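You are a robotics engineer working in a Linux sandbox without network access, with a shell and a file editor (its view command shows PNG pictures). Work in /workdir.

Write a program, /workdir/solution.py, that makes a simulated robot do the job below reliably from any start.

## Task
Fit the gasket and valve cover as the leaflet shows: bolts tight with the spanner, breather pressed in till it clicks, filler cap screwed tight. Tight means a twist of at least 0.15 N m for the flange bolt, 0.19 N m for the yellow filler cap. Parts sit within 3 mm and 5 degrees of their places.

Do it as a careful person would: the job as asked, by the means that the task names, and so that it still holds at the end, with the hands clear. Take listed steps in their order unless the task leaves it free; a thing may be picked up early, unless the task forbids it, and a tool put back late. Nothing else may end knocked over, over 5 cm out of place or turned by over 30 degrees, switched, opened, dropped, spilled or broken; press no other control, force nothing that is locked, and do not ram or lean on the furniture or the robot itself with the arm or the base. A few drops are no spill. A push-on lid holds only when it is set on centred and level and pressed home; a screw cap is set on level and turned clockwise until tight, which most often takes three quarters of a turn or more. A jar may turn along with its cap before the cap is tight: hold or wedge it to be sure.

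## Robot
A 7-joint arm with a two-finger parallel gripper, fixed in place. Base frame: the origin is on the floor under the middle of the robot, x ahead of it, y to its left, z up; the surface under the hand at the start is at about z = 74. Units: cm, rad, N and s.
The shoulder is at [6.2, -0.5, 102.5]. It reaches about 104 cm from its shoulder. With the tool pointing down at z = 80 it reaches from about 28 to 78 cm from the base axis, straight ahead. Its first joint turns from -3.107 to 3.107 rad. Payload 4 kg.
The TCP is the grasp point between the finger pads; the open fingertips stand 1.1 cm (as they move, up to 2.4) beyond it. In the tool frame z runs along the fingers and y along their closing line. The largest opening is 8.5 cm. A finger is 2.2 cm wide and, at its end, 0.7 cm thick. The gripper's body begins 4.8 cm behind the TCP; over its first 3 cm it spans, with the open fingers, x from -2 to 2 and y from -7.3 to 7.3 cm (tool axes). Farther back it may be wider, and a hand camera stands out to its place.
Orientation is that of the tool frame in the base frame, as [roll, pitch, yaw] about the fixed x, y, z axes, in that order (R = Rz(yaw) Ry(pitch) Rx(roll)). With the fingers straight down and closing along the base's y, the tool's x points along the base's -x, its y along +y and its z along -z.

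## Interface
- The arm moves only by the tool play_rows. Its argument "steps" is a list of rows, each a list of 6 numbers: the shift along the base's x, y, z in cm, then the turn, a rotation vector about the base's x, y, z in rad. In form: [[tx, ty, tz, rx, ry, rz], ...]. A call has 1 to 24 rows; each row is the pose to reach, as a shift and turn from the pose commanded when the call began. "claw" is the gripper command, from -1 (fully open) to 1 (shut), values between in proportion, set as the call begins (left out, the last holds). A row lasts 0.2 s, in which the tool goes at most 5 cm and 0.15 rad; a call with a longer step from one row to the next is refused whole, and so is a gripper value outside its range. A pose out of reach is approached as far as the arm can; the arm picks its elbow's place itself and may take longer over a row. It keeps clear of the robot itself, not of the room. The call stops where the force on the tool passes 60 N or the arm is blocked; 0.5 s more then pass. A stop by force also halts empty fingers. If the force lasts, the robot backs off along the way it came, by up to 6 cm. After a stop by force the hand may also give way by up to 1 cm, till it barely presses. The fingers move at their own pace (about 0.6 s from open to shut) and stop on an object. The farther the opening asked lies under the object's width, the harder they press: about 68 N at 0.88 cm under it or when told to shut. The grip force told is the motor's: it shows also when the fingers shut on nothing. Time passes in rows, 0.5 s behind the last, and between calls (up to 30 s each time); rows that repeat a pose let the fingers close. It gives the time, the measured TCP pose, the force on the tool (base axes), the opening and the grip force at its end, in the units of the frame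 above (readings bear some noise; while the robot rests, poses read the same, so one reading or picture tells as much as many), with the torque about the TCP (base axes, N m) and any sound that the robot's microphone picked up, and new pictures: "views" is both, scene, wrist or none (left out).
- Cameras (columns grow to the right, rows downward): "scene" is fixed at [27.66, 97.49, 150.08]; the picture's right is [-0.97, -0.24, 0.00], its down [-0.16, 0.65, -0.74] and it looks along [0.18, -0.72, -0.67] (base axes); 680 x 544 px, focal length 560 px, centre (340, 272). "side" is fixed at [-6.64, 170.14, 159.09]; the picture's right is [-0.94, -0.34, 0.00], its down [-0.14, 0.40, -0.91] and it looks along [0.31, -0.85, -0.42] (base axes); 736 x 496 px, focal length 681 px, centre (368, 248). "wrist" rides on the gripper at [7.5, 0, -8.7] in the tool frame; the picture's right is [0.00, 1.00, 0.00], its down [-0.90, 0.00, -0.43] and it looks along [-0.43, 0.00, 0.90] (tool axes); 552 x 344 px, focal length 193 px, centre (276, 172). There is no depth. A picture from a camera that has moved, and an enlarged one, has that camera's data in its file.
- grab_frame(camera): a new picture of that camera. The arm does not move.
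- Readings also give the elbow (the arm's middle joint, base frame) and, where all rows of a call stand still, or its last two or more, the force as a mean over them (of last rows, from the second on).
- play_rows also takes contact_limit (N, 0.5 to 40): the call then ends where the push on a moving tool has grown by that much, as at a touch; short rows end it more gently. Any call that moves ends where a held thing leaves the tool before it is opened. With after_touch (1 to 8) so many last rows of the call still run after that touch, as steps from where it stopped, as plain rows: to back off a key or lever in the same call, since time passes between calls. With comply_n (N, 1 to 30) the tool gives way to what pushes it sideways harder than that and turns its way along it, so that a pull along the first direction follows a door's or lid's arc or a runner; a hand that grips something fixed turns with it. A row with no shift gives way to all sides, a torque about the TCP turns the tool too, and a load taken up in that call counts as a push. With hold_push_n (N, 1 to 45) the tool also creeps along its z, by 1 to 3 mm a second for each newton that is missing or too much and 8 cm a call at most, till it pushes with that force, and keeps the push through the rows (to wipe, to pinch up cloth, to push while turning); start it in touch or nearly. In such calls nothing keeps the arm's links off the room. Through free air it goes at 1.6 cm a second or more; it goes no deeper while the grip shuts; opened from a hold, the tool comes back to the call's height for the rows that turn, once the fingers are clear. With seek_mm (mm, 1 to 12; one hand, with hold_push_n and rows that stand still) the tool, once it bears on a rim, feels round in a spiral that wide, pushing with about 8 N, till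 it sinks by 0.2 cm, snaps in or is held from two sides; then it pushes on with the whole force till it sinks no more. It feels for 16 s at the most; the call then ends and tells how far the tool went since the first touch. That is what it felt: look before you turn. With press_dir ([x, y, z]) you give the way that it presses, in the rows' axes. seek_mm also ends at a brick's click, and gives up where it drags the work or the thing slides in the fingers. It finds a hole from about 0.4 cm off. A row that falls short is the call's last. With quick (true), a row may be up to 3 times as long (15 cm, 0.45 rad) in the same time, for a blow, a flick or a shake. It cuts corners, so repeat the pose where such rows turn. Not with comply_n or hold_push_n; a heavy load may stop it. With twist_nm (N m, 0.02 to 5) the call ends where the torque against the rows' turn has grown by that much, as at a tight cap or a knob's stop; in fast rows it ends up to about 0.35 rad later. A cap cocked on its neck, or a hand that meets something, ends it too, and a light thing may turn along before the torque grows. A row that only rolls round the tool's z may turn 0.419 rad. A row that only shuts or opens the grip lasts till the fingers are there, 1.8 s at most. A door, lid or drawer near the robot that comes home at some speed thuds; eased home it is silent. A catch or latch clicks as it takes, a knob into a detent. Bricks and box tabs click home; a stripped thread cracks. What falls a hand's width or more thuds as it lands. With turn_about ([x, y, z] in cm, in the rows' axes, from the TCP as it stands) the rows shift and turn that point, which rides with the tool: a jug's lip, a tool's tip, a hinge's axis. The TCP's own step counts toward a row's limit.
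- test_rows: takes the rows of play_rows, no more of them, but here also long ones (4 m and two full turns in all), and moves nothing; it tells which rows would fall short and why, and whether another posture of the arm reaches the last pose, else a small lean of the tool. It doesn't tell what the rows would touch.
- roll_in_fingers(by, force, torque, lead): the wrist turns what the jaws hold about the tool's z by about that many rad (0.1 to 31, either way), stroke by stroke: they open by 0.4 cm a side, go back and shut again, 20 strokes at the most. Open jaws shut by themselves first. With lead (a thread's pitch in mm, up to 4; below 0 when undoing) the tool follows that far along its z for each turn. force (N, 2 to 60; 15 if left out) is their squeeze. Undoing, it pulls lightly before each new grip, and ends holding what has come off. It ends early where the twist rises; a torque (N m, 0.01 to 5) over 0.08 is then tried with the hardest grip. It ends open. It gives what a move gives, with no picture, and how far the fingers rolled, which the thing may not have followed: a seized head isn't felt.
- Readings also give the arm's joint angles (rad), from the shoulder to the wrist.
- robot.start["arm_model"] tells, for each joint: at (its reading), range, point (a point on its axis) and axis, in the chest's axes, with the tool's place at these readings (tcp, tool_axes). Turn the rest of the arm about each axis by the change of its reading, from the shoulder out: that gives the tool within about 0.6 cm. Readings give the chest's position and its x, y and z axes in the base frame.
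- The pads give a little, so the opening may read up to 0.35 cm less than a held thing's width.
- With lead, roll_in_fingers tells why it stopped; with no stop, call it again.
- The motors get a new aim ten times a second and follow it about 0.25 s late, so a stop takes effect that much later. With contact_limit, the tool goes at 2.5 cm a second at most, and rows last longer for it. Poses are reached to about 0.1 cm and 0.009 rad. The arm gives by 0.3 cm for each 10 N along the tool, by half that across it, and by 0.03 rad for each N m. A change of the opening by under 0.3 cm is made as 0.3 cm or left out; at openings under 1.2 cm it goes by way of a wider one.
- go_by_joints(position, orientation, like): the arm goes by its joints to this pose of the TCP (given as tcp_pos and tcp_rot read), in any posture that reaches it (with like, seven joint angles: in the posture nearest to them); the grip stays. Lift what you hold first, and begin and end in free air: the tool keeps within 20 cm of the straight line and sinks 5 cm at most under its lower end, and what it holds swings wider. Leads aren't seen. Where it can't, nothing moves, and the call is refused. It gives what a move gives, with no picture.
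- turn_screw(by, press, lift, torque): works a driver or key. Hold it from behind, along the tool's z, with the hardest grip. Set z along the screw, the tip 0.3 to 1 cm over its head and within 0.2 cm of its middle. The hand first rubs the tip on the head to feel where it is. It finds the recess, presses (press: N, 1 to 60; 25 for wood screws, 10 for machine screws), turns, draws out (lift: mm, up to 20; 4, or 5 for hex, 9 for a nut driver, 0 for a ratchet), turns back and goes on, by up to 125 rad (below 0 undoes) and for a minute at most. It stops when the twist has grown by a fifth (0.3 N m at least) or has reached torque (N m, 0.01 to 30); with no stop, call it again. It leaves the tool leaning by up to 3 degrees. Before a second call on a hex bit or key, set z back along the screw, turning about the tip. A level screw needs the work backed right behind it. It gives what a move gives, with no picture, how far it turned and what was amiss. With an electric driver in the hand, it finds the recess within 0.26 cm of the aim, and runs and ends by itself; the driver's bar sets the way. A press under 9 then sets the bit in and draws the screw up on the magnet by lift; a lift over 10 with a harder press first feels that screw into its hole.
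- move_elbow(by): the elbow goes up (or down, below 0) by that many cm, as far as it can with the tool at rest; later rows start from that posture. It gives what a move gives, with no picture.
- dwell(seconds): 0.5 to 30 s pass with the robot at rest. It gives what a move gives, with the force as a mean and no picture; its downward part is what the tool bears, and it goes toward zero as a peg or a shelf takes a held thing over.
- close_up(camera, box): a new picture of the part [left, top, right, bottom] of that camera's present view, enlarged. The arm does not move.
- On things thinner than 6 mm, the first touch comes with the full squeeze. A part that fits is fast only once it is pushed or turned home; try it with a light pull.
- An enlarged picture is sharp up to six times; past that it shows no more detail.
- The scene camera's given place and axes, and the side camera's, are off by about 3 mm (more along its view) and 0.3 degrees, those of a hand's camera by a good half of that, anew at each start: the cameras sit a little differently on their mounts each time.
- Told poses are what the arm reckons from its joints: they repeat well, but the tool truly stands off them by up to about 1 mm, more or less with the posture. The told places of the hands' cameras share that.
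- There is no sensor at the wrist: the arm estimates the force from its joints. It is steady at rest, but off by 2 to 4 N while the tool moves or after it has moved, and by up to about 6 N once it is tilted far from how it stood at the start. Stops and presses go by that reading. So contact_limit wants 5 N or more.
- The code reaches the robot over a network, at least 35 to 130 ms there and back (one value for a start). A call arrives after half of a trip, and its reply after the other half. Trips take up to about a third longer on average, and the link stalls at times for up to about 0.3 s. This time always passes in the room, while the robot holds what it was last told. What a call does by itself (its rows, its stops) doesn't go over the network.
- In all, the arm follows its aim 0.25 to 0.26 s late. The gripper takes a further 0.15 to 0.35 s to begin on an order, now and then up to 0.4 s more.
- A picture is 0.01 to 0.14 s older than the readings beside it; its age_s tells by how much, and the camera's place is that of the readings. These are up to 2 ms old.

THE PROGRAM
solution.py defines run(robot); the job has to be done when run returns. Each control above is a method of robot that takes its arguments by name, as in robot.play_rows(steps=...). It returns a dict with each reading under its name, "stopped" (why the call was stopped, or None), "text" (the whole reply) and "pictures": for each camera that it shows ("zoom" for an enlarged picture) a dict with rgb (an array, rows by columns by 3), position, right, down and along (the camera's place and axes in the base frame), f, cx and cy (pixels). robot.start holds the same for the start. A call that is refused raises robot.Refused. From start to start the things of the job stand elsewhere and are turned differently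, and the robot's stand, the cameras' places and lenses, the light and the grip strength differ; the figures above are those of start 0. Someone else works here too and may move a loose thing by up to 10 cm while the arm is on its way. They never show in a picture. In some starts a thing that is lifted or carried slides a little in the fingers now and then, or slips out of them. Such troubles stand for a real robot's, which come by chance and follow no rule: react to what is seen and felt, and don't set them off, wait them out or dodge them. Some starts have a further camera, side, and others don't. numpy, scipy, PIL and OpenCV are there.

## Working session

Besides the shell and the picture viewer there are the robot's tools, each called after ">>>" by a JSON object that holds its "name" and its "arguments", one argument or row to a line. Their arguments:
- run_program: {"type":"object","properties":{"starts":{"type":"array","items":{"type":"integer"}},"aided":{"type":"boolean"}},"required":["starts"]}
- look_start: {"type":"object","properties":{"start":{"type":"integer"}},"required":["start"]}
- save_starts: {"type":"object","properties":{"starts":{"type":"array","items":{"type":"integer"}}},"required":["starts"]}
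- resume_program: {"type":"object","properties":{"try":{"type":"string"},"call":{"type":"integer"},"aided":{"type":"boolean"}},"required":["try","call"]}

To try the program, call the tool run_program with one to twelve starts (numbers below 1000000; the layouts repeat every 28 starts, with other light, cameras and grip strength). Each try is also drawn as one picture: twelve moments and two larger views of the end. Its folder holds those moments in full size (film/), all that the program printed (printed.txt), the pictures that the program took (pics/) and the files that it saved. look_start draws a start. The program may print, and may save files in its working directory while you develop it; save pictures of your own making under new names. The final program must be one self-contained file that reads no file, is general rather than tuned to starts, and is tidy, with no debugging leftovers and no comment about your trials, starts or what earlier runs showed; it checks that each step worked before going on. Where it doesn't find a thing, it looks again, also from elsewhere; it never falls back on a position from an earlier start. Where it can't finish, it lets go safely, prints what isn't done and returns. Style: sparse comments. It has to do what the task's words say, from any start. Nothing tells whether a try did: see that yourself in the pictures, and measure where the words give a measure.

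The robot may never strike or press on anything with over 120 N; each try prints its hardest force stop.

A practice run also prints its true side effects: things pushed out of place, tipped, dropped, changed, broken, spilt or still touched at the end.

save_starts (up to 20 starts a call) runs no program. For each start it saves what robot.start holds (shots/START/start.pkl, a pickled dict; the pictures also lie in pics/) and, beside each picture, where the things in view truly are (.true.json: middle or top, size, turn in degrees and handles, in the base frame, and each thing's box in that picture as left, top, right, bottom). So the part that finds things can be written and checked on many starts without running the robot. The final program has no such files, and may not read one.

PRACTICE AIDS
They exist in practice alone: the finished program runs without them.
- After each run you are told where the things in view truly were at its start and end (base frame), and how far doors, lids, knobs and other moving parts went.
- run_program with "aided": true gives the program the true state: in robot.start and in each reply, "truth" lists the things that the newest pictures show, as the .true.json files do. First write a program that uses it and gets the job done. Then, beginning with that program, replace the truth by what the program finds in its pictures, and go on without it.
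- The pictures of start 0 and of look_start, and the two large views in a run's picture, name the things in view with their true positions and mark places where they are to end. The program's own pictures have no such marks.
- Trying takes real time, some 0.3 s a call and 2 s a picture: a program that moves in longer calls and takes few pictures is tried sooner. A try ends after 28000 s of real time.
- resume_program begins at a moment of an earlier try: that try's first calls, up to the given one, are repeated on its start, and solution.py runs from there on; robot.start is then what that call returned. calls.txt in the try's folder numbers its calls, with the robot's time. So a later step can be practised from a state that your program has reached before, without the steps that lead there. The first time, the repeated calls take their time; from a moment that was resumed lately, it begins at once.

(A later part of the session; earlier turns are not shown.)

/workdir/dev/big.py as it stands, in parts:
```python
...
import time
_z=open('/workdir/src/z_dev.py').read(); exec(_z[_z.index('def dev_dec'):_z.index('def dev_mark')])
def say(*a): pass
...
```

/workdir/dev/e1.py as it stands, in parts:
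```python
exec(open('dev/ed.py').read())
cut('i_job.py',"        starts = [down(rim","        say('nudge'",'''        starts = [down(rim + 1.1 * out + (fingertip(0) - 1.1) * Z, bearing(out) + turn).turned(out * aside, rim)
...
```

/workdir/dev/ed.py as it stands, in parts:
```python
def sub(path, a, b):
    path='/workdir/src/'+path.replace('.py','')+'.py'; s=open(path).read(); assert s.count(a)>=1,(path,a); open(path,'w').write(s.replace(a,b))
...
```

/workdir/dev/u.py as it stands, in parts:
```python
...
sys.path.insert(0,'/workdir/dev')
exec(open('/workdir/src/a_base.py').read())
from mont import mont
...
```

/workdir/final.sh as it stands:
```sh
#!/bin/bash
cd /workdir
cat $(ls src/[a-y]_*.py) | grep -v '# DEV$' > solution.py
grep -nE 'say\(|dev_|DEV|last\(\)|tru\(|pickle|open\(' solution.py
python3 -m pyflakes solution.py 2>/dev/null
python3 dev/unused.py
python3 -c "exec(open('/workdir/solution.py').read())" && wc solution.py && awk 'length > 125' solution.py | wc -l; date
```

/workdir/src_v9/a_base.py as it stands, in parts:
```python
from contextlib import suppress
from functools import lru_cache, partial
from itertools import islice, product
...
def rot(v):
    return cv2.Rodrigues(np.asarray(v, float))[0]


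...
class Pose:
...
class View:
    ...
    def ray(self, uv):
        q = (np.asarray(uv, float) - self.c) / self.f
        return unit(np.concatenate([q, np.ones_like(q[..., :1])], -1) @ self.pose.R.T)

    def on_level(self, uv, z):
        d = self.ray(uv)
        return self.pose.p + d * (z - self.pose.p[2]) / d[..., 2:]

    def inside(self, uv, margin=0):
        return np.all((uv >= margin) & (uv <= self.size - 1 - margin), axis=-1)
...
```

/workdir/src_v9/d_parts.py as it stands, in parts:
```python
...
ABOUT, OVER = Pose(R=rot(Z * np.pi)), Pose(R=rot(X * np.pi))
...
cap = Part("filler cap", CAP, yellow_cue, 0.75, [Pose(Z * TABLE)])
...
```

```bash
cd /workdir && cat src/c_fit.py src/d_parts.py; awk 'length > 125' solution.py
```

```text
# ---------------------------------------------------------------- fitting shapes to pictures

def circle(centre, radius, n=32, axis=2):
    a = np.arange(n) * 2 * np.pi / n
    return np.roll(np.column_stack([np.cos(a), np.sin(a), 0 * a]), axis + 1, 1) * radius + centre


def cuboid(low, high, bevel=0.0):
    corners = np.stack(np.meshgrid(*zip(low, high)), -1).reshape(-1, 3).astype(float)
    if not bevel:
        return corners
    inward = np.sign(corners.mean(0) - corners) * bevel
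    outs = unit([[1, 0, 0], [0, 1, 0], [0, 0, 1], [1, 1, 0], [1, 0, 1], [0, 1, 1], [1, 1, 1]])
    return np.vstack([corners + inward * (1 - out) for out in outs])


def post(x, y, profile, n=32):
    """An upright solid of revolution from (height, radius) pairs."""
    return np.vstack([circle([x, y, z], r, n) for z, r in profile])


def rod(profile, n=32):
    """A solid of revolution round x from (x, radius) pairs."""
    return np.vstack([circle([x, 0, 0], r, n, 0) for x, r in profile])


class Shape:
    """Convex pieces that stand out by cue, and the rims of holes that stand out by rim_cue."""

    def __init__(self, pieces=(), cue=None, rims=(), rim_cue=None):
        self.pieces, self.cue, self.rims, self.rim_cue = list(pieces), cue, list(rims), rim_cue
        self.points = np.vstack(self.pieces + self.rims)
        self.middle = (self.points.min(0) + self.points.max(0)) / 2

    def placed(self, pose):
        return [pose(piece) for piece in self.pieces]

    def moved(self, pose):
        return Shape(self.placed(pose), self.cue, [pose(rim) for rim in self.rims], self.rim_cue)


def shadow(view, pieces, grow=0):
    """The part of the picture that convex pieces cover."""
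    mask = np.zeros(view.rgb.shape[:2], np.uint8)
    for piece in pieces:
        uv = np.clip(view.project(piece), -2e4, 2e4)
        cv2.fillConvexPoly(mask, cv2.convexHull(np.round(uv * 16).astype(np.int32)), 1, shift=4)
    return cv2.dilate(mask, np.ones((2 * grow + 1,) * 2, np.uint8)) > 0


def sample(image, uv):
    """Values of a picture at a grid of places, which has two axes before the last."""
    uv = uv.astype(np.float32)
    return cv2.remap(image, uv[..., 0], uv[..., 1], cv2.INTER_LINEAR, borderMode=cv2.BORDER_REPLICATE)


def lookup(mask, uv):
    at = np.clip(np.round(uv), 0, np.array(mask.shape[1::-1]) - 1).astype(int)
    return mask[at[..., 1], at[..., 0]]


def outline(view, pose, pieces):
    """Points on the outline of the pieces, and the outward normals in the picture."""
    points, normals = [], []
    for piece in pieces:
        uv = view.project(pose(piece))
        loop = cv2.convexHull(uv.astype(np.float32), returnPoints=False)[:, 0]
        loop = np.r_[loop, loop[0]]
        sides = np.diff(uv[loop], axis=0)
        run = np.r_[0, np.cumsum(np.linalg.norm(sides, axis=1) + 1e-9)]
        n = int(np.clip(run[-1] / 4, 14, 300))
        at = (np.arange(n) + 0.5) * run[-1] / n
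        points.append(np.column_stack([np.interp(at, run, piece[loop, k]) for k in range(3)]))
        normals.append(unit(sides[np.searchsorted(run, at) - 1][:, ::-1] * [1, -1] + 1e-9))
    points, normals = np.vstack(points), np.vstack(normals)
    uv, body = view.project(pose(points)), shadow(view, [pose(piece) for piece in pieces])
    keep = view.inside(uv, 2) & ~lookup(body, uv + 2 * normals) & ~lookup(body, uv + 4 * normals)
    return points[keep], normals[keep]


class Edges:
    """Where a picture shows an edge near each outline point."""

    def __init__(self, view, image, pose, pieces, reach, hidden):
        points, normals = outline(view, pose, pieces)
        keep = ~lookup(hidden, view.project(pose(points)))
        self.view, self.points, self.normals = view, points[keep], normals[keep]
        self.found, self.weight, self.scale = np.zeros((0, 2)), np.zeros(0), 1.0
        if not keep.any():
            return
        world = pose(self.points)
        uv = view.project(world)
        self.scale = view.f / np.median((world - view.pose.p) @ view.pose.R[:, 2])
        span = float(np.clip(reach * self.scale, 2.5, 60))
        side = self.normals[:, None, ::-1] * [1, -1]

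        def across(picture, middle, along):
            line = middle[:, None] + along[:, None] * self.normals[:, None]
            return sum(sample(picture, line + k * side).astype(np.float32) for k in (-1.5, -0.5, 0.5, 1.5)) / 4

        along = np.arange(-np.ceil(span) - 3, np.ceil(span) + 3.1, 0.5)
        profile = across(image, uv, along)
        fall, drop = (profile[:, 6 - k:len(along) - 6 - k] - profile[:, 6 + k:len(along) - 6 + k] for k in (2, 5))
        if profile.ndim == 3:
            fall, drop = np.linalg.norm(fall, axis=2), np.linalg.norm(drop, axis=2)
        along, fall = along[7:-7], fall + 0.5 * drop
        peak = (fall[:, 1:-1] >= fall[:, :-2]) & (fall[:, 1:-1] > fall[:, 2:])
        liking = peak * np.sqrt(np.maximum(fall[:, 1:-1], 0)) * np.exp(-0.4 * (along / span) ** 2)
        rows, best = np.arange(len(uv)), liking.argmax(1)
        self.found = uv + along[best, None] * self.normals
        self.weight = np.clip(drop[rows, best + 1], 0, 1) ** 2 * (liking.max(1) > 0)

        # The edge lies where half of the outer colour is mixed in, whatever the shading inside.
        colours = across(view.rgb, self.found, np.arange(-3.25, 3.3, 0.5))
        inner, outer = colours[:, :2].mean(1), colours[:, -2:].mean(1)
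        tone = unit(inner + 3)
        axis = outer - inner - 0.95 * tone * np.sum((outer - inner) * tone, 1, keepdims=True)
        mix = np.einsum("nkc,nc->nk", colours - inner[:, None], axis)
        mix /= np.sum((outer - inner) * axis, 1, keepdims=True) + 1e-3
        self.found += np.clip(3.5 - 0.5 * np.clip(mix, 0, 1).sum(1, keepdims=True), -1.5, 1.5) * self.normals

    def misses(self, pose):
        return np.sum((self.view.project(pose(self.points)) - self.found) * self.normals, 1)


def nudge(x):
    return Pose(x[:3], rot(x[3:]))


class Fit:
    """The pose of a shape in some views; freedom is how far it may be off along and round its own axes.

    quality is the share of the outline that lies on an edge.
    """

    def __init__(self, views, shape, guess, freedom, reach=0.5, hiding=(), finest=0.05):
        freedom = np.array(freedom, float)
        free = np.flatnonzero(freedom)
        layers = []
        for view in views:
            hidden = shadow(view, list(hiding) + finger_pieces(view.opening, view.tool), 4)
            if shape.cue is finger_cue:
                hidden[:] = False
            layers += [(view, cue(view.rgb).astype(np.float32), pieces, hidden)
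                       for cue, pieces in ((shape.cue, shape.pieces), (shape.rim_cue, shape.rims)) if cue]
        x = np.zeros(6)
        for r in np.geomspace(reach, finest, 6):
            self.edges = [Edges(view, image, guess * nudge(x), pieces, r, hidden)
                          for view, image, pieces, hidden in layers]
            weight = np.concatenate([e.weight for e in self.edges])
            spread = np.concatenate([np.full(len(e.weight), max(0.3 * r * e.scale, 0.5)) for e in self.edges])
            for _ in range(4):
                miss = self.misses(guess * nudge(x)) / spread
                J = np.column_stack([(self.misses(guess * nudge(x + 1e-4 * np.eye(6)[k])) / spread - miss) / 1e-4
                                     for k in free])
                w = 0.25 * weight / (1 + miss ** 2 / 2) ** 2
                stiff = freedom[free] ** -2.0
                x[free] -= np.linalg.solve(J.T @ (w[:, None] * J) + np.diag(stiff), J.T @ (w * miss) + stiff * x[free])
        self.pose = guess * nudge(x)
        on_edge = (np.abs(self.misses(self.pose)) < 2.5 * spread) & (weight > 0.2)
        self.quality = on_edge.sum() / max(len(on_edge), 20)
        dev_fit(self, views)  # DEV

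    def misses(self, pose):
        return np.concatenate([e.misses(pose) for e in self.edges])


def spot(view, shape, rest, cue, area, hiding=(), count=1):
    """Likely poses of a shape that lies as rest says, anywhere in area (frame, half sizes), best first."""
    frame, half = area
    pieces = shape.placed(rest)
    low, high = np.vstack(pieces).min(0), np.vstack(pieces).max(0)
    middle, size = (low + high) / 2, np.linalg.norm((high - low)[:2])
    step = 0.25 if size > 20 else 0.1
    frame = frame.at_height(middle[2] + 0.2 * (high[2] - low[2]))
    xs, ys = (np.arange(-round(h / step), round(h / step) + 1) * step for h in half)
    uv = view.project(frame(np.stack(np.meshgrid(xs, ys, [0]), -1)[:, :, 0]))
    image = cue(view.rgb) * ~shadow(view, list(hiding) + finger_pieces(view.opening, view.tool), 2)
    plan = sample(image.astype(np.float32), uv) * view.inside(uv)
    n = int(size / 2 / step) + 7
    angles = np.arange(0, 2 * np.pi, min(0.17, 4 * step / size))
    best, turn = np.full(plan.shape, -1.0), np.zeros(plan.shape)
    for angle in angles:
        body = np.zeros((2 * n + 1,) * 2, np.uint8)
        for piece in pieces:
            xy = ((piece - middle) @ rot(Z * angle).T)[:, :2] / step + n
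            cv2.fillConvexPoly(body, cv2.convexHull(np.round(xy * 16).astype(np.int32)), 1, shift=4)
        ring = cv2.dilate(body, cv2.getStructuringElement(cv2.MORPH_ELLIPSE, (11, 11))) - body
        score = cv2.filter2D(plan, -1, body / body.sum() - ring / ring.sum(), borderType=cv2.BORDER_CONSTANT)
        turn[score > best], best = angle, np.maximum(best, score)
    found = []
    for _ in range(count):
        _, score, _, (col, row) = cv2.minMaxLoc(best)
        pose = frame * flat([xs[col], ys[row], middle[2] - frame.p[2]], turn[row, col]) * Pose(-middle) * rest
        found.append((score, pose))
        xy = ((np.vstack(pieces) - middle) @ rot(Z * turn[row, col]).T)[:, :2] / step + (col, row)
        cv2.fillConvexPoly(best, cv2.convexHull(np.round(xy).astype(np.int32)), -1)
    return found


# ---------------------------------------------------------------- how the things look

BENCH_COLOUR = np.array([0.430, 0.333, 0.237])


def ramp(x, zero, one):
    return np.clip((x - zero) / (one - zero), 0, 1)


def hues(rgb):
    """Logarithms of red over green and of green over blue."""
    c = np.log(cv2.GaussianBlur(rgb.astype(np.float32), (0, 0), 0.6) + 3)
    return c[..., 0] - c[..., 1], c[..., 1] - c[..., 2]


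def greenness(rgb):
    u, v = hues(rgb)
    return v - u


def brightness(rgb):
    level = cv2.GaussianBlur(rgb.astype(np.float32).mean(-1), (0, 0), 0.5)
    return level / (np.percentile(level[::4, ::4], 75) + 1)


def green_cue(rgb):
    u, v = hues(rgb)
    return ramp(u, -0.12, -0.35) * (v > -0.05)


def yellow_cue(rgb):
    u, v = hues(rgb)
    return ramp(1 - 1.5 * np.exp(-v), 0.0, 0.3) * ramp(v - 1.3 * u, 0.02, 0.2)


def grey_cue(rgb):
    u, v = hues(rgb)
    return ramp(np.abs(u) + np.abs(v), 0.5, 0.15)


def steel_cue(rgb):
    """Grey, and a shade greener than the cover's alloy."""
    return grey_cue(rgb) * (1 + 15 * np.clip(cv2.blur(greenness(rgb), (3, 3)), -0.05, 0.06))


def metal_cue(rgb):
    return grey_cue(rgb) * ramp(brightness(rgb), 0.25, 0.5)


def black_cue(rgb):
    return grey_cue(rgb) * ramp(brightness(rgb), 0.95, 0.65)


def cork_cue(rgb):
    u, v = hues(rgb)
    return ramp(u + v, 0.66, 0.82) * ramp(v - u, 0.0, 0.1) * ramp(v - u, 0.5, 0.35)


def hole_cue(rgb):
    return -1.2 * np.log(brightness(rgb) + 0.35)


def dark_cue(rgb):
    u, v = hues(rgb)
    return 2 * hole_cue(rgb) - np.abs(u) - np.abs(v)


def finger_cue(rgb):
    return 2.0 * np.dstack(hues(rgb) + (0.5 * np.log(brightness(rgb) + 0.5),))


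def any_edge(rgb):
    return 3.5 * np.dstack(hues(rgb) + (np.log(brightness(rgb) + 0.4),))


# ---------------------------------------------------------------- the things' shapes, in cm

def finger_pieces(width, pose):
    h, tip, pieces = width / 2, fingertip(width), []
    arc = np.linspace(0, np.pi / 2, 5)
    edge = [(s * (0.65 + 0.45 * np.cos(a)), tip - 0.45 + 0.45 * np.sin(a)) for s in (-1, 1) for a in arc]
    edge += [(-1.1, tip - 3.75), (1.1, tip - 3.75)]
    for side in (np.array([1, -1, 1]), np.ones(3)):
        pieces += [side * [(x, y, z) for x, z in edge for y in (h, h + 0.65)],
                   side * np.vstack([cuboid((-0.75, h + 0.6, tip - 4), (0.75, h + 1.3, tip - 1.2)),
                                     cuboid((-0.75, h + 0.6, tip - 4), (0.75, h + 1.1, tip - 0.65))]),
                   side * cuboid((-1.4, h + 0.1, tip - 6.5), (1.4, h + 3.3, tip - 4.2)),
                   side * cuboid((-2.0, h + 0.1, tip - 8.0), (2.0, h + 1.4, tip - 3.8))]
    return [pose(piece) for piece in pieces]


BOLT_HOLES = np.array([[-6.4, 9.5], [6.4, -5.5], [-6.4, -9.5], [6.4, 5.5]])


def ears(low, high, radius=1.15):
    return [np.vstack([post(x, y, [(low, radius), (high, radius)], 24),
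                       cuboid((0.7 * x, y - 0.95, low), (x, y + 0.95, high))]) for x, y in BOLT_HOLES]


HEAD_HEIGHT = 7.8
HEAD = Shape([cuboid((-5.5, -13, -6.5), (5.5, 13, 0), 0.2)] + ears(-2.0, 0, 1.12), metal_cue,
             [circle([x, y, 0], 0.37) for x, y in BOLT_HOLES], hole_cue)

GASKET_THICK = 0.3
GASKET = Shape([cuboid((-5.4, -12.9, 0), (-4.05, 12.9, 0.3)) * s for s in ([1, 1, 1], [-1, 1, 1])]
               + [cuboid((-5.4, 11.35, 0), (5.4, 12.9, 0.3)) * s for s in ([1, 1, 1], [1, -1, 1])]
               + ears(0, 0.3, 1.17), any_edge)

BOSS_HEIGHT = 3.4
FILLER = np.array([0.0, 8.1, 4.4])
GROMMET = np.array([0.0, -8.6, 4.0])
COVER = Shape([cuboid((-4.55, -11.8, 0), (4.55, 11.8, 3.4), 0.2), cuboid((-5.4, -12.9, 0), (5.4, 12.9, 0.5), 0.15),
               cuboid((-2, -4.3, 3), (2, 3.7, 5.4), 0.2), post(*FILLER[:2], [(3, 2.1), (FILLER[2], 2.05)])]
              + ears(0, BOSS_HEIGHT, 1.12), metal_cue,
              [circle([x, y, BOSS_HEIGHT], 0.39) for x, y in BOLT_HOLES] + [circle(GROMMET, 1.03)], hole_cue)
COVER_BELOW = Shape(COVER.pieces, metal_cue, [circle([x, y, 0], 0.39) for x, y in BOLT_HOLES], hole_cue)

# A bolt's x runs from the underside of its flange to its tip, the breather's from its shoulder down its spigot.
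BOLT = Shape([rod([(-0.82, 0.574), (-0.1, 0.574)], 6), rod([(-0.12, 0.66), (0, 0.66)]),
              rod([(0, 0.28), (4.2, 0.28), (4.3, 0.19)])], yellow_cue)
BOLT_HEAD = Shape(BOLT.pieces[:2], yellow_cue)
BREATHER = Shape([rod([(-2.0, 0.92), (0, 0.92)]), rod([(0, 0.585), (1.05, 0.585), (1.2, 0.47)]),
                  rod([(-3.0, 0.43), (-1.9, 0.43)]), rod([(-3.4, 0.41), (-2.97, 0.515)])], dark_cue)

CAP_RIM = np.array([(2.4 + 0.2 * np.cos(6 * a)) * heading(a) for a in np.radians(np.arange(-30, 31, 6))] + [(0, 0, 0)])
CAP = Shape([np.vstack([CAP_RIM + Z * 1.02, CAP_RIM + Z * 2.08]) @ rot(Z * k * np.pi / 3) for k in range(6)]
            + [cuboid((-2.14, -0.56, 2), (2.14, 0.56, 3.38), 0.2), post(0, 0, [(0, 1.35), (0.25, 1.58), (1.1, 1.58)])],
            yellow_cue)


def face(outline):
    return np.array([(x, y, 0.0) for x, y in outline])


# The spanner's sides mirror the bench, so only its top counts. Its origin lies between the jaws, its shaft along -x.
JAW_ANGLE = np.radians(15)
JAWS = [face(o) * [1, s, 1] @ rot(Z * JAW_ANGLE).T for s in (-1, 1) for o in (
    [(-1.24, 0), (-1.24, 0.54), (-0.47, 1.02), (-0.47, 0)], [(-0.47, 0.3), (-0.47, 1.02), (-0.22, 0.52)],
    [(-0.47, 0.52), (-0.47, 1.02), (0.24, 1.06), (0.82, 0.77), (0.89, 0.52)])]
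SPANNER = Shape(JAWS + [face([(-14.1, -0.3), (-14.1, 0.3), (-1.1, 0.5), (-1.1, -0.5)]), circle([-14.8, 0, 0], 0.77)],
                steel_cue)

# All that can be told of a spanner that stands on edge or leans on something.
STICK = Shape([rod([(-8.2, 0.6), (8.2, 0.6)], 8)])

# The leaflet's upper corner, from the middle of its foot.
LEAFLET = np.array([12.7, 21.0, 27.7])

BLOCK = Shape(rims=[circle([0, y, 0], 0.35) for y in (-6, -2, 2, 6)], rim_cue=hole_cue)

TABLE = 74.0
FLAT_FREEDOM = (1.0, 1.0, 0, 0, 0, 0.25)
ABOUT, OVER = Pose(R=rot(Z * np.pi)), Pose(R=rot(X * np.pi))


class Part:
    """A loose thing: its shape, what makes it stand out, how well it must fit, and the ways it usually lies."""

    def __init__(self, name, shape, cue, sure, rests, count=1):
        self.name, self.shape, self.cue, self.sure, self.rests, self.count = name, shape, cue, sure, rests, count
        _, self.breadth, self.size = np.sort(np.ptp(shape.points, axis=0))
        self.large = self.size > 20
        self.round = shape in (BOLT, BREATHER, STICK)
        self.freedom = np.add(FLAT_FREEDOM, (0, 0, 0, 0.4 * (shape is BOLT), 0, 0))
        self.askew = self.freedom + (0, 0, 0.3, 0.08 * (shape not in (SPANNER, BREATHER)), 0.08, 0)
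        self.skin, self.normals = skin(shape.pieces, 240 if self.large else 120)
        self.specks = np.column_stack([self.skin, np.zeros(len(self.skin))])

    def twins(self, pose):
        """The poses in which it would show much the same outline."""
        turns = np.arange(12) * np.pi / 6 if self.shape is CAP else (0, np.pi)
        sides = (Pose(), OVER) if self.shape in (CAP, SPANNER, COVER) else (Pose(),)
        middle = Pose(0.25 * Z if self.shape is COVER else self.shape.middle * (X + Z))
        return [pose * middle * side * Pose(R=rot(Z * a)) * middle.inv() for side in sides for a in turns]

    def plain(self, pose):
        """The pose without a roll that makes no difference or cannot be seen."""
        if self.shape is GASKET:
            return pose if pose.R[2, 2] > 0 else pose * Pose(GASKET_THICK * Z) * OVER
        if not self.round and self.shape is not SPANNER:
            return pose
        x = pose.R[:, 0]
        y = unit(np.cross(Z, x) + 1e-6 * pose.R[:, 1]) * (1 if self.round else np.sign(pose.R[2, 2]))
        return Pose(pose.p, np.column_stack([x, y, np.cross(x, y)]))

    def apart(self, a, b):
        """How far the thing's ends lie apart between two poses."""
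        points = self.shape.points * (X if self.round else 1)
        return np.linalg.norm(a(points) - b(points), axis=1).max()

    def boxes(self, pose):
        return [(pose, piece.min(0), piece.max(0)) for piece in self.shape.pieces + self.shape.rims[-1:]]


gasket = Part("gasket", GASKET, cork_cue, 0.55, [Pose(Z * (TABLE + z)) for z in (1.4, HEAD_HEIGHT, 0)])
cover = Part("cover", COVER, metal_cue, 0.5, [Pose(Z * TABLE)])
bolt = Part("bolt", BOLT, yellow_cue, 0.7, [Pose(Z * (TABLE + 0.66), rot(Y * 0.09))], len(BOLT_HOLES))
spanner = Part("spanner", SPANNER, grey_cue, 0.55,
               [Pose(Z * (TABLE + z)) * side for z in (2.03, 0.48) for side in (Pose(), OVER)])
breather = Part("breather", BREATHER, black_cue, 0.6, [Pose(Z * (TABLE + 0.93))])
cap = Part("filler cap", CAP, yellow_cue, 0.75, [Pose(Z * TABLE)])
stick = Part("spanner", STICK, None, 0.48, [Pose(Z * (TABLE + 0.6), rot(X * 0.55))])
PARTS = (gasket, cover, bolt, spanner, breather, cap)


def upturned(part, pose):
    return part is cover and pose.R[2, 2] < -0.4
        for x, yaw, lean, roll, depth, gape in product((-7.4, -5.2, -9.8, -2.8, -12.4), (0, np.pi), (0, -0.3, 0.3, -0.6, 0.6),
```

```bash
cd /workdir && grep -n "x, yaw, lean, roll, depth, gape" -B3 -A4 src/g_holds.py; cat > /tmp/e3.py <<'EOF'
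exec(open('dev/ed.py').read())
sub('a_base.py', """    def on_level(self, uv, z):
        d = self.ray(uv)
        return self.pose.p + d * (z - self.pose.p[2]) / d[..., 2:]

""", "")
sub('d_parts.py', "ABOUT, OVER = Pose(R=rot(Z * np.pi)), Pose(R=rot(X * np.pi))", "OVER = Pose(R=rot(X * np.pi))")
sub('a_base.py', "from contextlib import suppress\n", '"""Fits the gasket, the valve cover, its bolts, the breather and the filler cap. Lengths are in cm."""\nfrom contextlib import suppress\n')
open('src/z_dev.py','a').write('''
def _on_level(self, uv, z):
    d = self.ray(uv); return self.pose.p + d * (z - self.pose.p[2]) / d[..., 2:]
View.on_level = _on_level; ABOUT = Pose(R=rot(Z * np.pi))
''')
EOF
python3 /tmp/e3.py
```

```text
69-    for side in (Pose(), OVER):
70-        for x, lean in ((-5.2, 0.0), (-5.2, 0.3), (-5.2, 0.45), (-5.2, 0.6), (-7.4, -0.35), (-9.0, -0.55), (-9.0, -0.75)):
71-            yield Hold(side * pinch([x, 0, -0.71], 0, lean, 0.9), 0.9, 2.6, abs(lean))
72:        for x, yaw, lean, roll, depth, gape in product((-7.4, -5.2, -9.8, -2.8, -12.4), (0, np.pi), (0, -0.3, 0.3, -0.6, 0.6),
73-                                                       (0, 0.1, -0.1), (0.7, 0.41, 0.24), (2.6, 1.7)):
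74-            square = pinch([x, 0, -depth], yaw, lean, 0.8)
75-            cost = 5 + 0.3 * abs(x + 7) + 2 * abs(lean) + 20 * abs(roll) - 3 * depth - gape
76-            yield Hold(side * Pose(R=rot(X * roll)) * square, 1.0 + 0.03 * x, gape, cost, side * square, direct=False)
77-
78-
79-def stick_holds():
80:    for x, yaw, lean, roll, depth, gape in product((0, -3, 3, -5.5, 5.5), (0, np.pi), (0, -0.45, 0.45, -0.9, 0.9),
81-                                                   (0, 0.35, -0.35, 0.7, -0.7, 1.1, -1.1), (1.1, 0.6, 0.25), (3.8, 2.4)):
82-        square = pinch([x, 0, -depth], yaw, lean, 0.65)
83-        cost = 5 + 0.15 * abs(x) + abs(lean) + 1.5 * abs(roll) - depth - 0.8 * gape
84-        yield Hold(Pose(R=rot(X * roll)) * square, 0.65, gape, cost, square, direct=False)
```

```bash
cd /workdir && cat > /tmp/e4.py <<'EOF'
exec(open('dev/ed.py').read())
sub('g_holds.py', """product((-7.4, -5.2, -9.8, -2.8, -12.4), (0, np.pi), (0, -0.3, 0.3, -0.6, 0.6),
                                                       (0, 0.1, -0.1), (0.7, 0.41, 0.24), (2.6, 1.7)):""", """product(
                (-7.4, -5.2, -9.8, -2.8, -12.4), (0, np.pi), (0, -0.3, 0.3, -0.6, 0.6), (0, 0.1, -0.1),
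                (0.7, 0.41, 0.24), (2.6, 1.7)):""")
EOF
python3 /tmp/e4.py; ./build.sh exp/none.py && timeout 500 dev/mk.sh 0 9 | cut -c1-200; ./final.sh; cp -r src src_v10; cp solution.py final_v10.py
```

```text
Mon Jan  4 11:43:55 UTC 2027
0 ok calls 355 sim 573 cpu 16 
9 ok calls 502 sim 676 cpu 30 aside bolt 24 True [-18.77  23.31   0.66] | aside bolt 24 True [-10.49  12.12   0.66] | slow tighten bolt 1 14
  2479  15258 122572 solution.py
0
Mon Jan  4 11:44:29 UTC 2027
```

>>> {"name": "run_program", "arguments": {
  "starts": [108,109,110,111,112,113,114,115,116,117,118,119]
}}

```text
start 108: the program ran to its end; ended at 2164 s after 809 calls; force stops 0; side effects: none; picture: runs/044_start108/film.png
truly, at the start (base frame, cm): cork gasket middle [66.0, -15.5, 75.5], turned -90.0 degrees; small valve cover middle [68.7, 48.4, 76.7], turned -75.0 degrees; flange bolt middle [46.2, 36.4, 74.5], turned -175.0 degrees; flange bolt middle [48.1, 53.7, 74.5], turned -24.0 degrees; flange bolt middle [42.3, 16.6, 74.5], turned -157.0 degrees; flange bolt middle [54.2, 0.8, 74.5], turned 166.0 degrees; breather valve middle [49.5, 29.3, 74.9], turned -3.0 degrees; yellow filler cap middle [51.8, 60.3, 75.7], turned 170.0 degrees; combination spanner middle [49.5, -12.0, 75.8], turned -90.0 degrees
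truly, at the end (base frame, cm): cork gasket middle [67.0, 15.0, 81.9], turned -90.0 degrees; small valve cover middle [67.0, 15.0, 84.8], turned -90.0 degrees; flange bolt middle [73.4, 20.5, 83.8], turned -165.0 degrees; flange bolt middle [60.6, 24.5, 83.8], turned -42.0 degrees; flange bolt middle [73.4, 9.5, 83.8], turned 52.0 degrees; flange bolt middle [60.6, 5.5, 83.8], turned 67.0 degrees; breather valve middle [67.0, 6.5, 87.2], turned -109.0 degrees; yellow filler cap middle [66.9, 23.2, 87.3], turned 32.0 degrees; combination spanner middle [49.7, -12.0, 75.8], turned -89.0 degrees
lay the cover: the cover slipped out of the fingers
put in bolt 4: the bolt slipped out of the fingers
put in bolt 4: the bolt slipped out of the fingers
Done.

start 109: the program ran to its end; ended at 1947 s after 657 calls; force stops 0; side effects: none; picture: runs/044_start109/film.png
truly, at the start (base frame, cm): cork gasket middle [61.0, -15.5, 75.5], turned -90.0 degrees; small valve cover middle [67.3, 44.2, 76.7], turned 79.0 degrees; flange bolt middle [50.2, 7.8, 74.5], turned 100.0 degrees; flange bolt middle [48.0, 13.3, 74.5], turned 178.0 degrees; flange bolt middle [40.6, 1.8, 74.5], turned -158.0 degrees; flange bolt middle [45.9, 27.7, 74.5], turned -143.0 degrees; breather valve middle [41.3, 42.8, 74.9], turned -21.0 degrees; yellow filler cap middle [49.4, 43.7, 75.7], turned 70.0 degrees
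truly, at the end (base frame, cm): cork gasket middle [62.0, 15.0, 81.9], turned -90.0 degrees; small valve cover middle [62.0, 14.9, 84.8], turned -90.0 degrees; flange bolt middle [68.4, 9.5, 83.8], turned 86.0 degrees; flange bolt middle [55.6, 5.5, 83.8], turned -57.0 degrees; flange bolt middle [55.6, 24.5, 83.8], turned -26.0 degrees; flange bolt middle [68.4, 20.5, 83.8], turned 127.0 degrees; breather valve middle [61.9, 6.4, 87.2], turned -90.0 degrees; yellow filler cap middle [62.1, 23.1, 87.3], turned 60.0 degrees; combination spanner middle [44.5, -12.1, 75.8], turned -90.0 degrees
Done.

start 110: the program ran to its end; ended at 1733 s after 615 calls; force stops 0; side effects: none; picture: runs/044_start110/film.png
truly, at the start (base frame, cm): cork gasket middle [61.0, -15.5, 75.5], turned -90.0 degrees; small valve cover middle [62.0, 52.1, 76.7], turned 82.0 degrees; flange bolt middle [44.7, 25.1, 74.7], turned 145.0 degrees; flange bolt middle [59.8, 35.5, 74.5], turned 62.0 degrees; flange bolt middle [49.7, 16.1, 74.5], turned 144.0 degrees; flange bolt middle [48.6, 31.7, 74.5], turned -29.0 degrees; breather valve middle [38.2, 25.9, 74.9], turned -103.0 degrees; yellow filler cap middle [43.7, 53.1, 75.7], turned -77.0 degrees; combination spanner middle [44.5, -12.0, 75.8], turned -90.0 degrees
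truly, at the end (base frame, cm): cork gasket middle [62.0, 15.1, 81.9], turned -90.0 degrees; small valve cover middle [62.0, 15.0, 84.8], turned -90.0 degrees; flange bolt middle [55.6, 24.5, 83.8], turned -56.0 degrees; flange bolt middle [68.4, 9.5, 83.8], turned 83.0 degrees; flange bolt middle [68.4, 20.5, 83.8], turned -76.0 degrees; flange bolt middle [55.6, 5.5, 83.8], turned 59.0 degrees; breather valve middle [62.0, 6.5, 87.2], turned -90.0 degrees; yellow filler cap middle [62.0, 23.2, 87.3], turned 0.0 degrees; combination spanner middle [44.5, -12.1, 75.8], turned -90.0 degrees
screw the filler cap on: the filler cap slipped out of the fingers
Done.

start 111: the program ran to its end; ended at 1886 s after 656 calls; force stops 0; side effects: none; picture: runs/044_start111/film.png
truly, at the start (base frame, cm): cork gasket middle [56.0, -20.5, 75.5], turned -90.0 degrees; small valve cover middle [60.6, 41.5, 76.7], turned -94.0 degrees; flange bolt middle [42.4, -3.5, 74.5], turned -20.0 degrees; flange bolt middle [51.8, -5.7, 74.5], turned -85.0 degrees; flange bolt middle [45.0, 12.6, 74.5], turned -169.0 degrees; flange bolt middle [44.9, -5.3, 74.5], turned -118.0 degrees; breather valve middle [40.8, 24.4, 74.9], turned -90.0 degrees; yellow filler cap middle [46.7, 36.3, 75.7], turned -13.0 degrees; leaflet middle [82.6, 5.5, 87.3], turned -86.0 degrees; combination spanner middle [39.5, -17.0, 75.8], turned -90.0 degrees
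truly, at the end (base frame, cm): cork gasket middle [57.0, 10.0, 81.9], turned -90.0 degrees; small valve cover middle [57.0, 10.0, 84.8], turned -90.0 degrees; flange bolt middle [50.6, 19.5, 83.8], turned -56.0 degrees; flange bolt middle [50.6, 0.5, 83.8], turned -157.0 degrees; flange bolt middle [63.4, 15.5, 83.8], turned -83.0 degrees; flange bolt middle [63.4, 4.5, 83.8], turned 73.0 degrees; breather valve middle [57.0, 1.5, 87.2], turned -90.0 degrees; yellow filler cap middle [57.0, 18.2, 87.3], turned 30.0 degrees; combination spanner middle [39.5, -17.0, 75.8], turned -90.0 degrees
Done.

start 112: the program ran to its end; ended at 1801 s after 603 calls; force stops 0; side effects: none; picture: runs/044_start112/film.png
truly, at the start (base frame, cm): cork gasket middle [61.0, -15.5, 75.5], turned -90.0 degrees; small valve cover middle [69.2, 46.9, 76.7], turned -96.0 degrees; flange bolt middle [38.5, 38.8, 74.5], turned 159.0 degrees; flange bolt middle [53.8, 51.8, 74.5], turned -82.0 degrees; flange bolt middle [37.3, 21.7, 74.5], turned -129.0 degrees; flange bolt middle [52.2, 36.6, 74.5], turned 111.0 degrees; breather valve middle [43.6, 3.3, 75.0], turned -87.0 degrees; yellow filler cap middle [51.6, 61.7, 75.7], turned 63.0 degrees; combination spanner middle [44.5, -12.0, 75.8], turned -90.0 degrees
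truly, at the end (base frame, cm): cork gasket middle [62.0, 15.0, 81.9], turned -90.0 degrees; small valve cover middle [62.1, 15.1, 84.8], turned -90.0 degrees; flange bolt middle [55.6, 24.5, 83.8], turned -42.0 degrees; flange bolt middle [68.4, 20.5, 83.8], turned 83.0 degrees; flange bolt middle [68.4, 9.5, 83.8], turned 69.0 degrees; flange bolt middle [55.6, 5.5, 83.8], turned 107.0 degrees; breather valve middle [62.1, 6.6, 87.2], turned -92.0 degrees; yellow filler cap middle [62.1, 23.3, 87.3], turned -150.0 degrees; combination spanner middle [44.5, -12.0, 75.8], turned -90.0 degrees
Done.

start 113: the program ran to its end; ended at 1929 s after 691 calls; force stops 0; side effects: none; picture: runs/044_start113/film.png
truly, at the start (base frame, cm): cork gasket middle [61.0, -10.5, 75.5], turned -90.0 degrees; small valve cover middle [58.2, 62.7, 76.7], turned 112.0 degrees; flange bolt middle [40.2, 59.4, 74.5], turned -169.0 degrees; flange bolt middle [48.3, 22.1, 74.5], turned -128.0 degrees; flange bolt middle [39.6, 4.6, 74.5], turned -102.0 degrees; flange bolt middle [51.8, 29.9, 74.9], turned -179.0 degrees; breather valve middle [45.5, 35.6, 74.9], turned -65.0 degrees; yellow filler cap middle [56.5, 41.7, 75.7], turned -95.0 degrees; combination spanner middle [44.5, -7.0, 75.8], turned -90.0 degrees
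truly, at the end (base frame, cm): cork gasket middle [62.0, 20.1, 81.9], turned -90.0 degrees; small valve cover middle [62.1, 20.0, 84.8], turned -90.0 degrees; flange bolt middle [55.6, 29.5, 83.8], turned -27.0 degrees; flange bolt middle [68.4, 25.5, 83.8], turned 94.0 degrees; flange bolt middle [68.4, 14.5, 83.8], turned 87.0 degrees; flange bolt middle [55.6, 10.5, 83.8], turned 38.0 degrees; breather valve middle [62.1, 11.5, 87.2], turned -90.0 degrees; yellow filler cap middle [62.1, 28.2, 87.3], turned 0.0 degrees; combination spanner middle [44.4, -7.0, 75.8], turned -90.0 degrees
Done.

start 114: the program ran to its end; ended at 1973 s after 691 calls; force stops 0; side effects: none; picture: runs/044_start114/film.png
truly, at the start (base frame, cm): cork gasket middle [66.0, -25.5, 75.5], turned -90.0 degrees; small valve cover middle [71.0, 34.9, 76.7], turned 72.0 degrees; flange bolt middle [47.6, 30.6, 74.5], turned 86.0 degrees; flange bolt middle [43.7, -7.1, 74.5], turned -90.0 degrees; flange bolt middle [54.9, 0.4, 74.5], turned -138.0 degrees; flange bolt middle [53.1, 18.1, 74.5], turned -165.0 degrees; breather valve middle [44.5, 22.6, 74.9], turned -76.0 degrees; yellow filler cap middle [49.7, 50.1, 75.7], turned 68.0 degrees; combination spanner middle [49.5, -22.0, 75.8], turned -90.0 degrees
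truly, at the end (base frame, cm): cork gasket middle [67.0, 5.0, 81.9], turned -90.0 degrees; small valve cover middle [67.0, 5.1, 84.8], turned -90.0 degrees; flange bolt middle [73.4, -0.5, 83.8], turned -87.0 degrees; flange bolt middle [60.6, -4.5, 83.8], turned 68.0 degrees; flange bolt middle [73.4, 10.5, 83.8], turned -82.0 degrees; flange bolt middle [60.6, 14.5, 83.8], turned -37.0 degrees; breather valve middle [67.0, -3.5, 87.3], turned -105.0 degrees; yellow filler cap middle [67.0, 13.3, 87.3], turned 60.0 degrees; combination spanner middle [49.6, -22.0, 75.8], turned -90.0 degrees
lay the cover: the cover slipped out of the fingers
tighten bolt 1: the spanner slipped out of the fingers
Done.

start 115: the program ran to its end; ended at 2872 s after 1101 calls; force stops 0; side effects: none; picture: runs/044_start115/film.png
truly, at the start (base frame, cm): cork gasket middle [66.0, -5.5, 75.5], turned -90.0 degrees; small valve cover middle [68.7, 53.0, 76.7], turned 71.0 degrees; flange bolt middle [51.3, 12.5, 74.5], turned -114.0 degrees; flange bolt middle [53.7, 58.8, 74.5], turned -152.0 degrees; flange bolt middle [55.9, 26.4, 74.5], turned -175.0 degrees; flange bolt middle [52.7, 37.8, 74.5], turned 167.0 degrees; breather valve middle [54.1, 47.1, 74.9], turned -180.0 degrees; yellow filler cap middle [43.8, 39.5, 75.7], turned -80.0 degrees; combination spanner middle [49.5, -2.0, 75.8], turned -90.0 degrees
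truly, at the end (base frame, cm): cork gasket middle [67.0, 25.0, 81.9], turned -90.0 degrees; small valve cover middle [67.0, 24.9, 84.8], turned -90.0 degrees; flange bolt middle [60.6, 15.5, 83.8], turned 40.0 degrees; flange bolt middle [73.4, 30.5, 83.8], turned -85.0 degrees; flange bolt middle [60.6, 34.5, 83.8], turned -6.0 degrees; flange bolt middle [73.4, 19.5, 83.8], turned 95.0 degrees; breather valve middle [67.0, 16.4, 87.2], turned -90.0 degrees; yellow filler cap middle [67.0, 33.1, 87.8], turned -61.0 degrees; combination spanner middle [49.6, -2.1, 75.8], turned -90.0 degrees
put in bolt 1: the bolt slipped out of the fingers
put in bolt 4: the bolt slipped out of the fingers
put in bolt 4: the bolt slipped out of the fingers
tighten bolt 1: the spanner slipped out of the fingers
screw the filler cap on: the filler cap is not on its neck
screw the filler cap on: the filler cap was not gripped
screw the filler cap on: the filler cap does not come free
screw the filler cap on: the filler cap was not gripped
screw the filler cap on: the filler cap was not gripped
screw the filler cap on: the filler cap was not gripped
screw the filler cap on: the filler cap does not come free
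screw the filler cap on: the filler cap was not gripped
Not done: screw the filler cap on

start 116: the program ran to its end; ended at 2136 s after 786 calls; force stops 0; side effects: none; picture: runs/044_start116/film.png
truly, at the start (base frame, cm): cork gasket middle [61.0, -20.5, 75.5], turned -90.0 degrees; small valve cover middle [65.0, 35.0, 76.7], turned 175.0 degrees; flange bolt middle [47.6, 6.3, 74.5], turned -161.0 degrees; flange bolt middle [51.9, 6.8, 74.5], turned -22.0 degrees; flange bolt middle [50.5, 22.2, 74.5], turned 134.0 degrees; flange bolt middle [39.4, 17.4, 74.5], turned -157.0 degrees; breather valve middle [40.2, 36.0, 74.9], turned 101.0 degrees; yellow filler cap middle [42.8, 25.4, 75.7], turned 51.0 degrees
truly, at the end (base frame, cm): cork gasket middle [62.0, 10.0, 81.9], turned -90.0 degrees; small valve cover middle [62.0, 10.0, 84.8], turned -90.0 degrees; flange bolt middle [68.4, 4.5, 83.8], turned 79.0 degrees; flange bolt middle [68.4, 15.5, 83.8], turned -79.0 degrees; flange bolt middle [55.6, 0.5, 83.8], turned 53.0 degrees; flange bolt middle [55.6, 19.5, 83.8], turned -42.0 degrees; breather valve middle [62.0, 1.5, 87.2], turned -101.0 degrees; yellow filler cap middle [62.0, 18.2, 87.3], turned 60.0 degrees; combination spanner middle [44.5, -17.0, 75.8], turned -89.0 degrees
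lay the gasket: the gasket slipped out of the fingers
lay the gasket: the gasket slipped out of the fingers
put in bolt 2: the bolt slipped out of the fingers
put in bolt 4: the bolt was not gripped
Done.

start 117: the program ran to its end; ended at 2084 s after 759 calls; force stops 0; side effects: none; picture: runs/044_start117/film.png
truly, at the start (base frame, cm): cork gasket middle [66.0, -10.5, 75.5], turned -90.0 degrees; small valve cover middle [68.0, 52.3, 76.7], turned -104.0 degrees; flange bolt middle [42.3, 19.9, 74.3], turned -175.0 degrees; flange bolt middle [44.5, 38.3, 74.5], turned 157.0 degrees; flange bolt middle [43.6, 8.6, 74.5], turned 43.0 degrees; flange bolt middle [46.0, 30.4, 74.5], turned 178.0 degrees; breather valve middle [46.8, 35.8, 74.9], turned -130.0 degrees; yellow filler cap middle [46.9, 56.8, 75.7], turned -176.0 degrees
truly, at the end (base frame, cm): cork gasket middle [67.0, 19.9, 81.9], turned -90.0 degrees; small valve cover middle [67.0, 19.9, 84.8], turned -90.0 degrees; flange bolt middle [73.4, 14.5, 83.8], turned -125.0 degrees; flange bolt middle [73.4, 25.5, 83.8], turned -15.0 degrees; flange bolt middle [60.6, 10.5, 83.8], turned -1.0 degrees; flange bolt middle [60.6, 29.5, 83.8], turned 17.0 degrees; breather valve middle [66.9, 11.4, 87.2], turned 124.0 degrees; yellow filler cap middle [67.0, 28.1, 87.3], turned 0.0 degrees; combination spanner middle [49.4, -7.0, 75.8], turned -90.0 degrees; leaflet middle [89.0, 13.8, 87.3], turned -102.0 degrees
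put in bolt 2: the bolt slipped out of the fingers
put in bolt 2: the bolt slipped out of the fingers
Done.

start 118: the program ran to its end; ended at 1998 s after 689 calls; force stops 0; side effects: none; picture: runs/044_start118/film.png
truly, at the start (base frame, cm): cork gasket middle [51.0, -0.5, 75.5], turned -90.0 degrees; small valve cover middle [52.8, 66.0, 76.7], turned 89.0 degrees; flange bolt middle [58.5, 45.3, 74.9], turned 62.0 degrees; flange bolt middle [44.9, 47.8, 74.5], turned 93.0 degrees; flange bolt middle [50.4, 14.7, 74.5], turned -68.0 degrees; flange bolt middle [29.4, 18.1, 74.5], turned -96.0 degrees; breather valve middle [30.8, 62.8, 74.9], turned 104.0 degrees; yellow filler cap middle [39.7, 31.7, 75.7], turned 64.0 degrees; combination spanner middle [34.5, 3.0, 75.8], turned -90.0 degrees
truly, at the end (base frame, cm): cork gasket middle [51.9, 29.9, 81.9], turned -90.0 degrees; small valve cover middle [51.9, 29.9, 84.8], turned -90.0 degrees; flange bolt middle [58.4, 24.5, 83.8], turned 151.0 degrees; flange bolt middle [45.6, 20.5, 83.8], turned -41.0 degrees; flange bolt middle [58.4, 35.5, 83.8], turned 73.0 degrees; flange bolt middle [45.6, 39.5, 83.8], turned -8.0 degrees; breather valve middle [51.9, 21.4, 87.2], turned -76.0 degrees; yellow filler cap middle [51.9, 38.1, 87.3], turned -150.0 degrees; combination spanner middle [34.5, 2.8, 75.8], turned -90.0 degrees
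put in bolt 4: the bolt was not gripped
Done.

start 119: the program ran to its end; ended at 2030 s after 750 calls; force stops 0; side effects: none; picture: runs/044_start119/film.png
truly, at the start (base frame, cm): cork gasket middle [66.0, -15.5, 75.5], turned -90.0 degrees; small valve cover middle [68.2, 36.8, 76.7], turned -179.0 degrees; flange bolt middle [44.0, 39.5, 74.5], turned 162.0 degrees; flange bolt middle [44.0, 4.0, 74.5], turned -161.0 degrees; flange bolt middle [52.7, 1.0, 74.5], turned 130.0 degrees; flange bolt middle [56.2, 18.4, 74.5], turned 49.0 degrees; breather valve middle [49.5, 52.2, 74.9], turned -73.0 degrees; yellow filler cap middle [65.4, 51.1, 75.7], turned 41.0 degrees; combination spanner middle [49.5, -12.0, 75.8], turned -90.0 degrees
truly, at the end (base frame, cm): cork gasket middle [66.9, 15.0, 81.9], turned -90.0 degrees; small valve cover middle [66.9, 15.1, 84.8], turned -90.0 degrees; flange bolt middle [60.6, 24.5, 83.8], turned 0.0 degrees; flange bolt middle [73.4, 9.5, 83.8], turned 84.0 degrees; flange bolt middle [60.6, 5.5, 83.8], turned 41.0 degrees; flange bolt middle [73.4, 20.5, 83.8], turned 126.0 degrees; breather valve middle [66.9, 6.5, 87.2], turned -105.0 degrees; yellow filler cap middle [67.0, 23.3, 87.3], turned -150.0 degrees; combination spanner middle [49.4, -11.9, 75.8], turned -90.0 degrees
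tighten bolt 4: the spanner cannot be brought to its place
Done.
```

View /workdir/runs/044_start115/film.png

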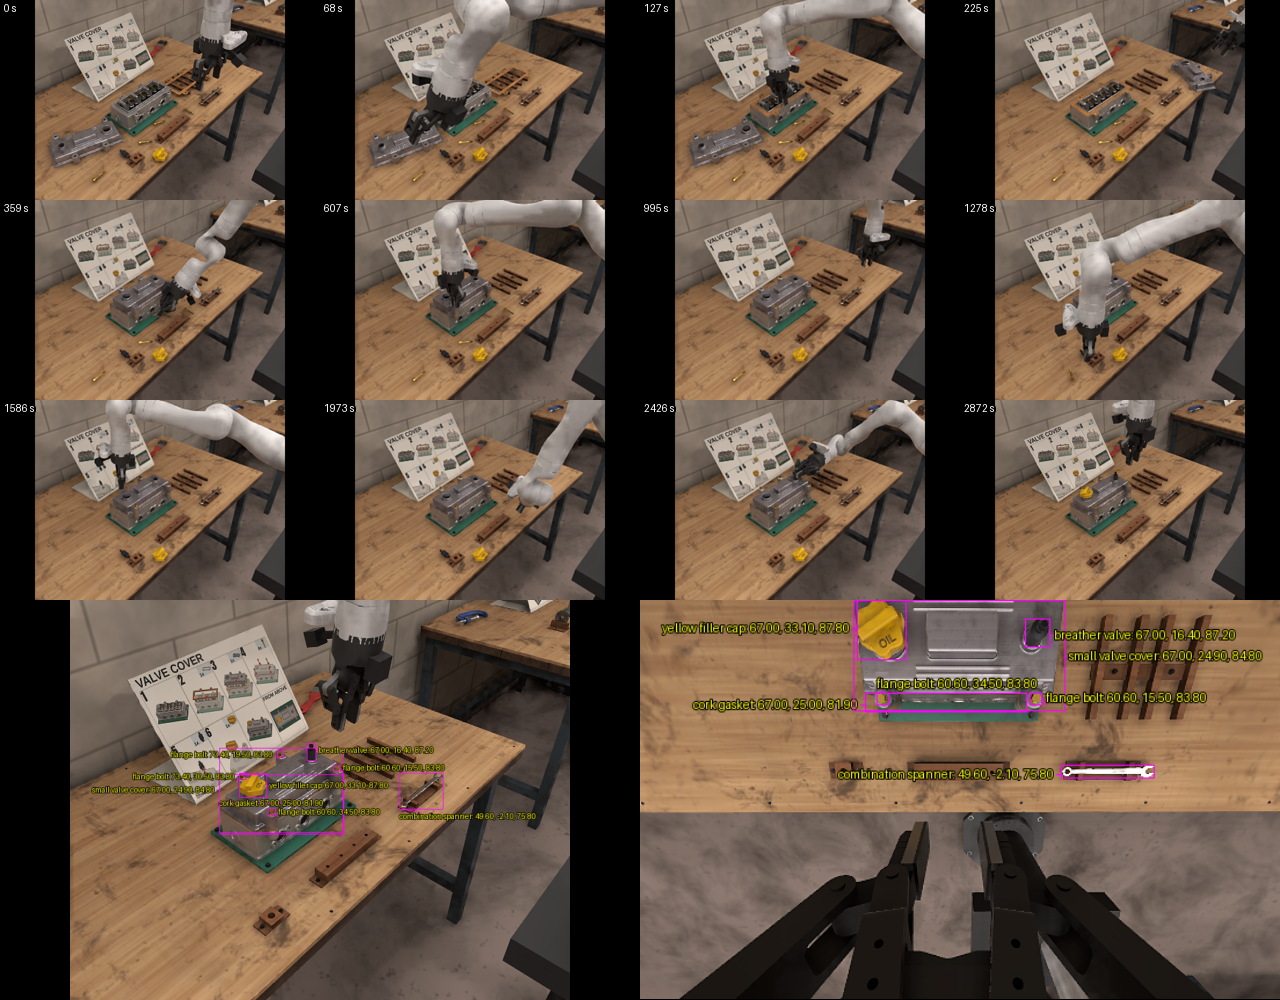

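```bash
cd /workdir; ls runs/044_start115 runs/044_start115/pics | head -20; ls runs/044_start115/pics | wc -l; tail -190 runs/044_start115/calls.txt | cut -c1-150 | head -75
```

```text
runs/044_start115:
calls.txt
film
film.png
pics
printed.txt
solution.py

runs/044_start115/pics:
000_scene.json
000_scene.png
000_side.json
000_side.png
000_wrist.json
000_wrist.png
001_zoom.json
001_zoom.png
004_zoom.json
004_zoom.png
005_zoom.json
468
909 2442.9 s play_rows
910 2444.1 s play_rows
911 2445.4 s play_rows
912 2447.4 s play_rows
913 2448.6 s play_rows
914 2450.7 s play_rows
915 2452.9 s play_rows
916 2455.2 s go_by_joints
917 2457.6 s go_by_joints
918 2461.5 s go_by_joints
919 2461.6 s close_up
920 2466.0 s go_by_joints
921 2466.1 s close_up
922 2469.7 s play_rows
923 2479.7 s go_by_joints
924 2480.8 s play_rows
925 2480.9 s close_up
926 2483.3 s play_rows
927 2484.9 s play_rows
928 2485.1 s close_up
929 2487.5 s play_rows
930 2488.9 s play_rows
931 2496.5 s go_by_joints
932 2498.1 s play_rows
933 2498.1 s close_up
934 2499.7 s play_rows
935 2501.7 s play_rows
936 2503.2 s play_rows
937 2505.1 s play_rows
938 2506.9 s play_rows
939 2509.8 s go_by_joints
940 2511.2 s play_rows
941 2512.7 s play_rows
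942 2513.6 s play_rows
943 2515.4 s play_rows
944 2518.6 s play_rows
945 2521.0 s play_rows
946 2522.0 s play_rows
947 2527.4 s play_rows
948 2529.6 s play_rows
949 2531.2 s play_rows
950 2533.2 s play_rows
951 2538.5 s go_by_joints
952 2538.5 s close_up
953 2541.0 s go_by_joints
954 2541.1 s close_up
955 2543.6 s go_by_joints
956 2546.1 s go_by_joints
957 2546.1 s close_up
958 2551.4 s go_by_joints
959 2551.5 s close_up
960 2556.4 s go_by_joints
961 2556.5 s close_up
962 2561.1 s play_rows
963 2564.3 s go_by_joints
964 2567.5 s go_by_joints
965 2568.7 s play_rows
966 2568.8 s close_up
967 2571.2 s play_rows
968 2572.2 s play_rows
969 2573.1 s play_rows
970 2574.3 s play_rows
971 2575.5 s play_rows
972 2577.4 s play_rows
973 2583.6 s go_by_joints
974 2583.7 s close_up
975 2588.6 s go_by_joints
976 2588.7 s close_up
977 2595.0 s go_by_joints
978 2595.1 s close_up
979 2604.0 s play_rows
980 2610.3 s go_by_joints
981 2610.4 s close_up
982 2612.8 s play_rows
983 2613.8 s play_rows
```

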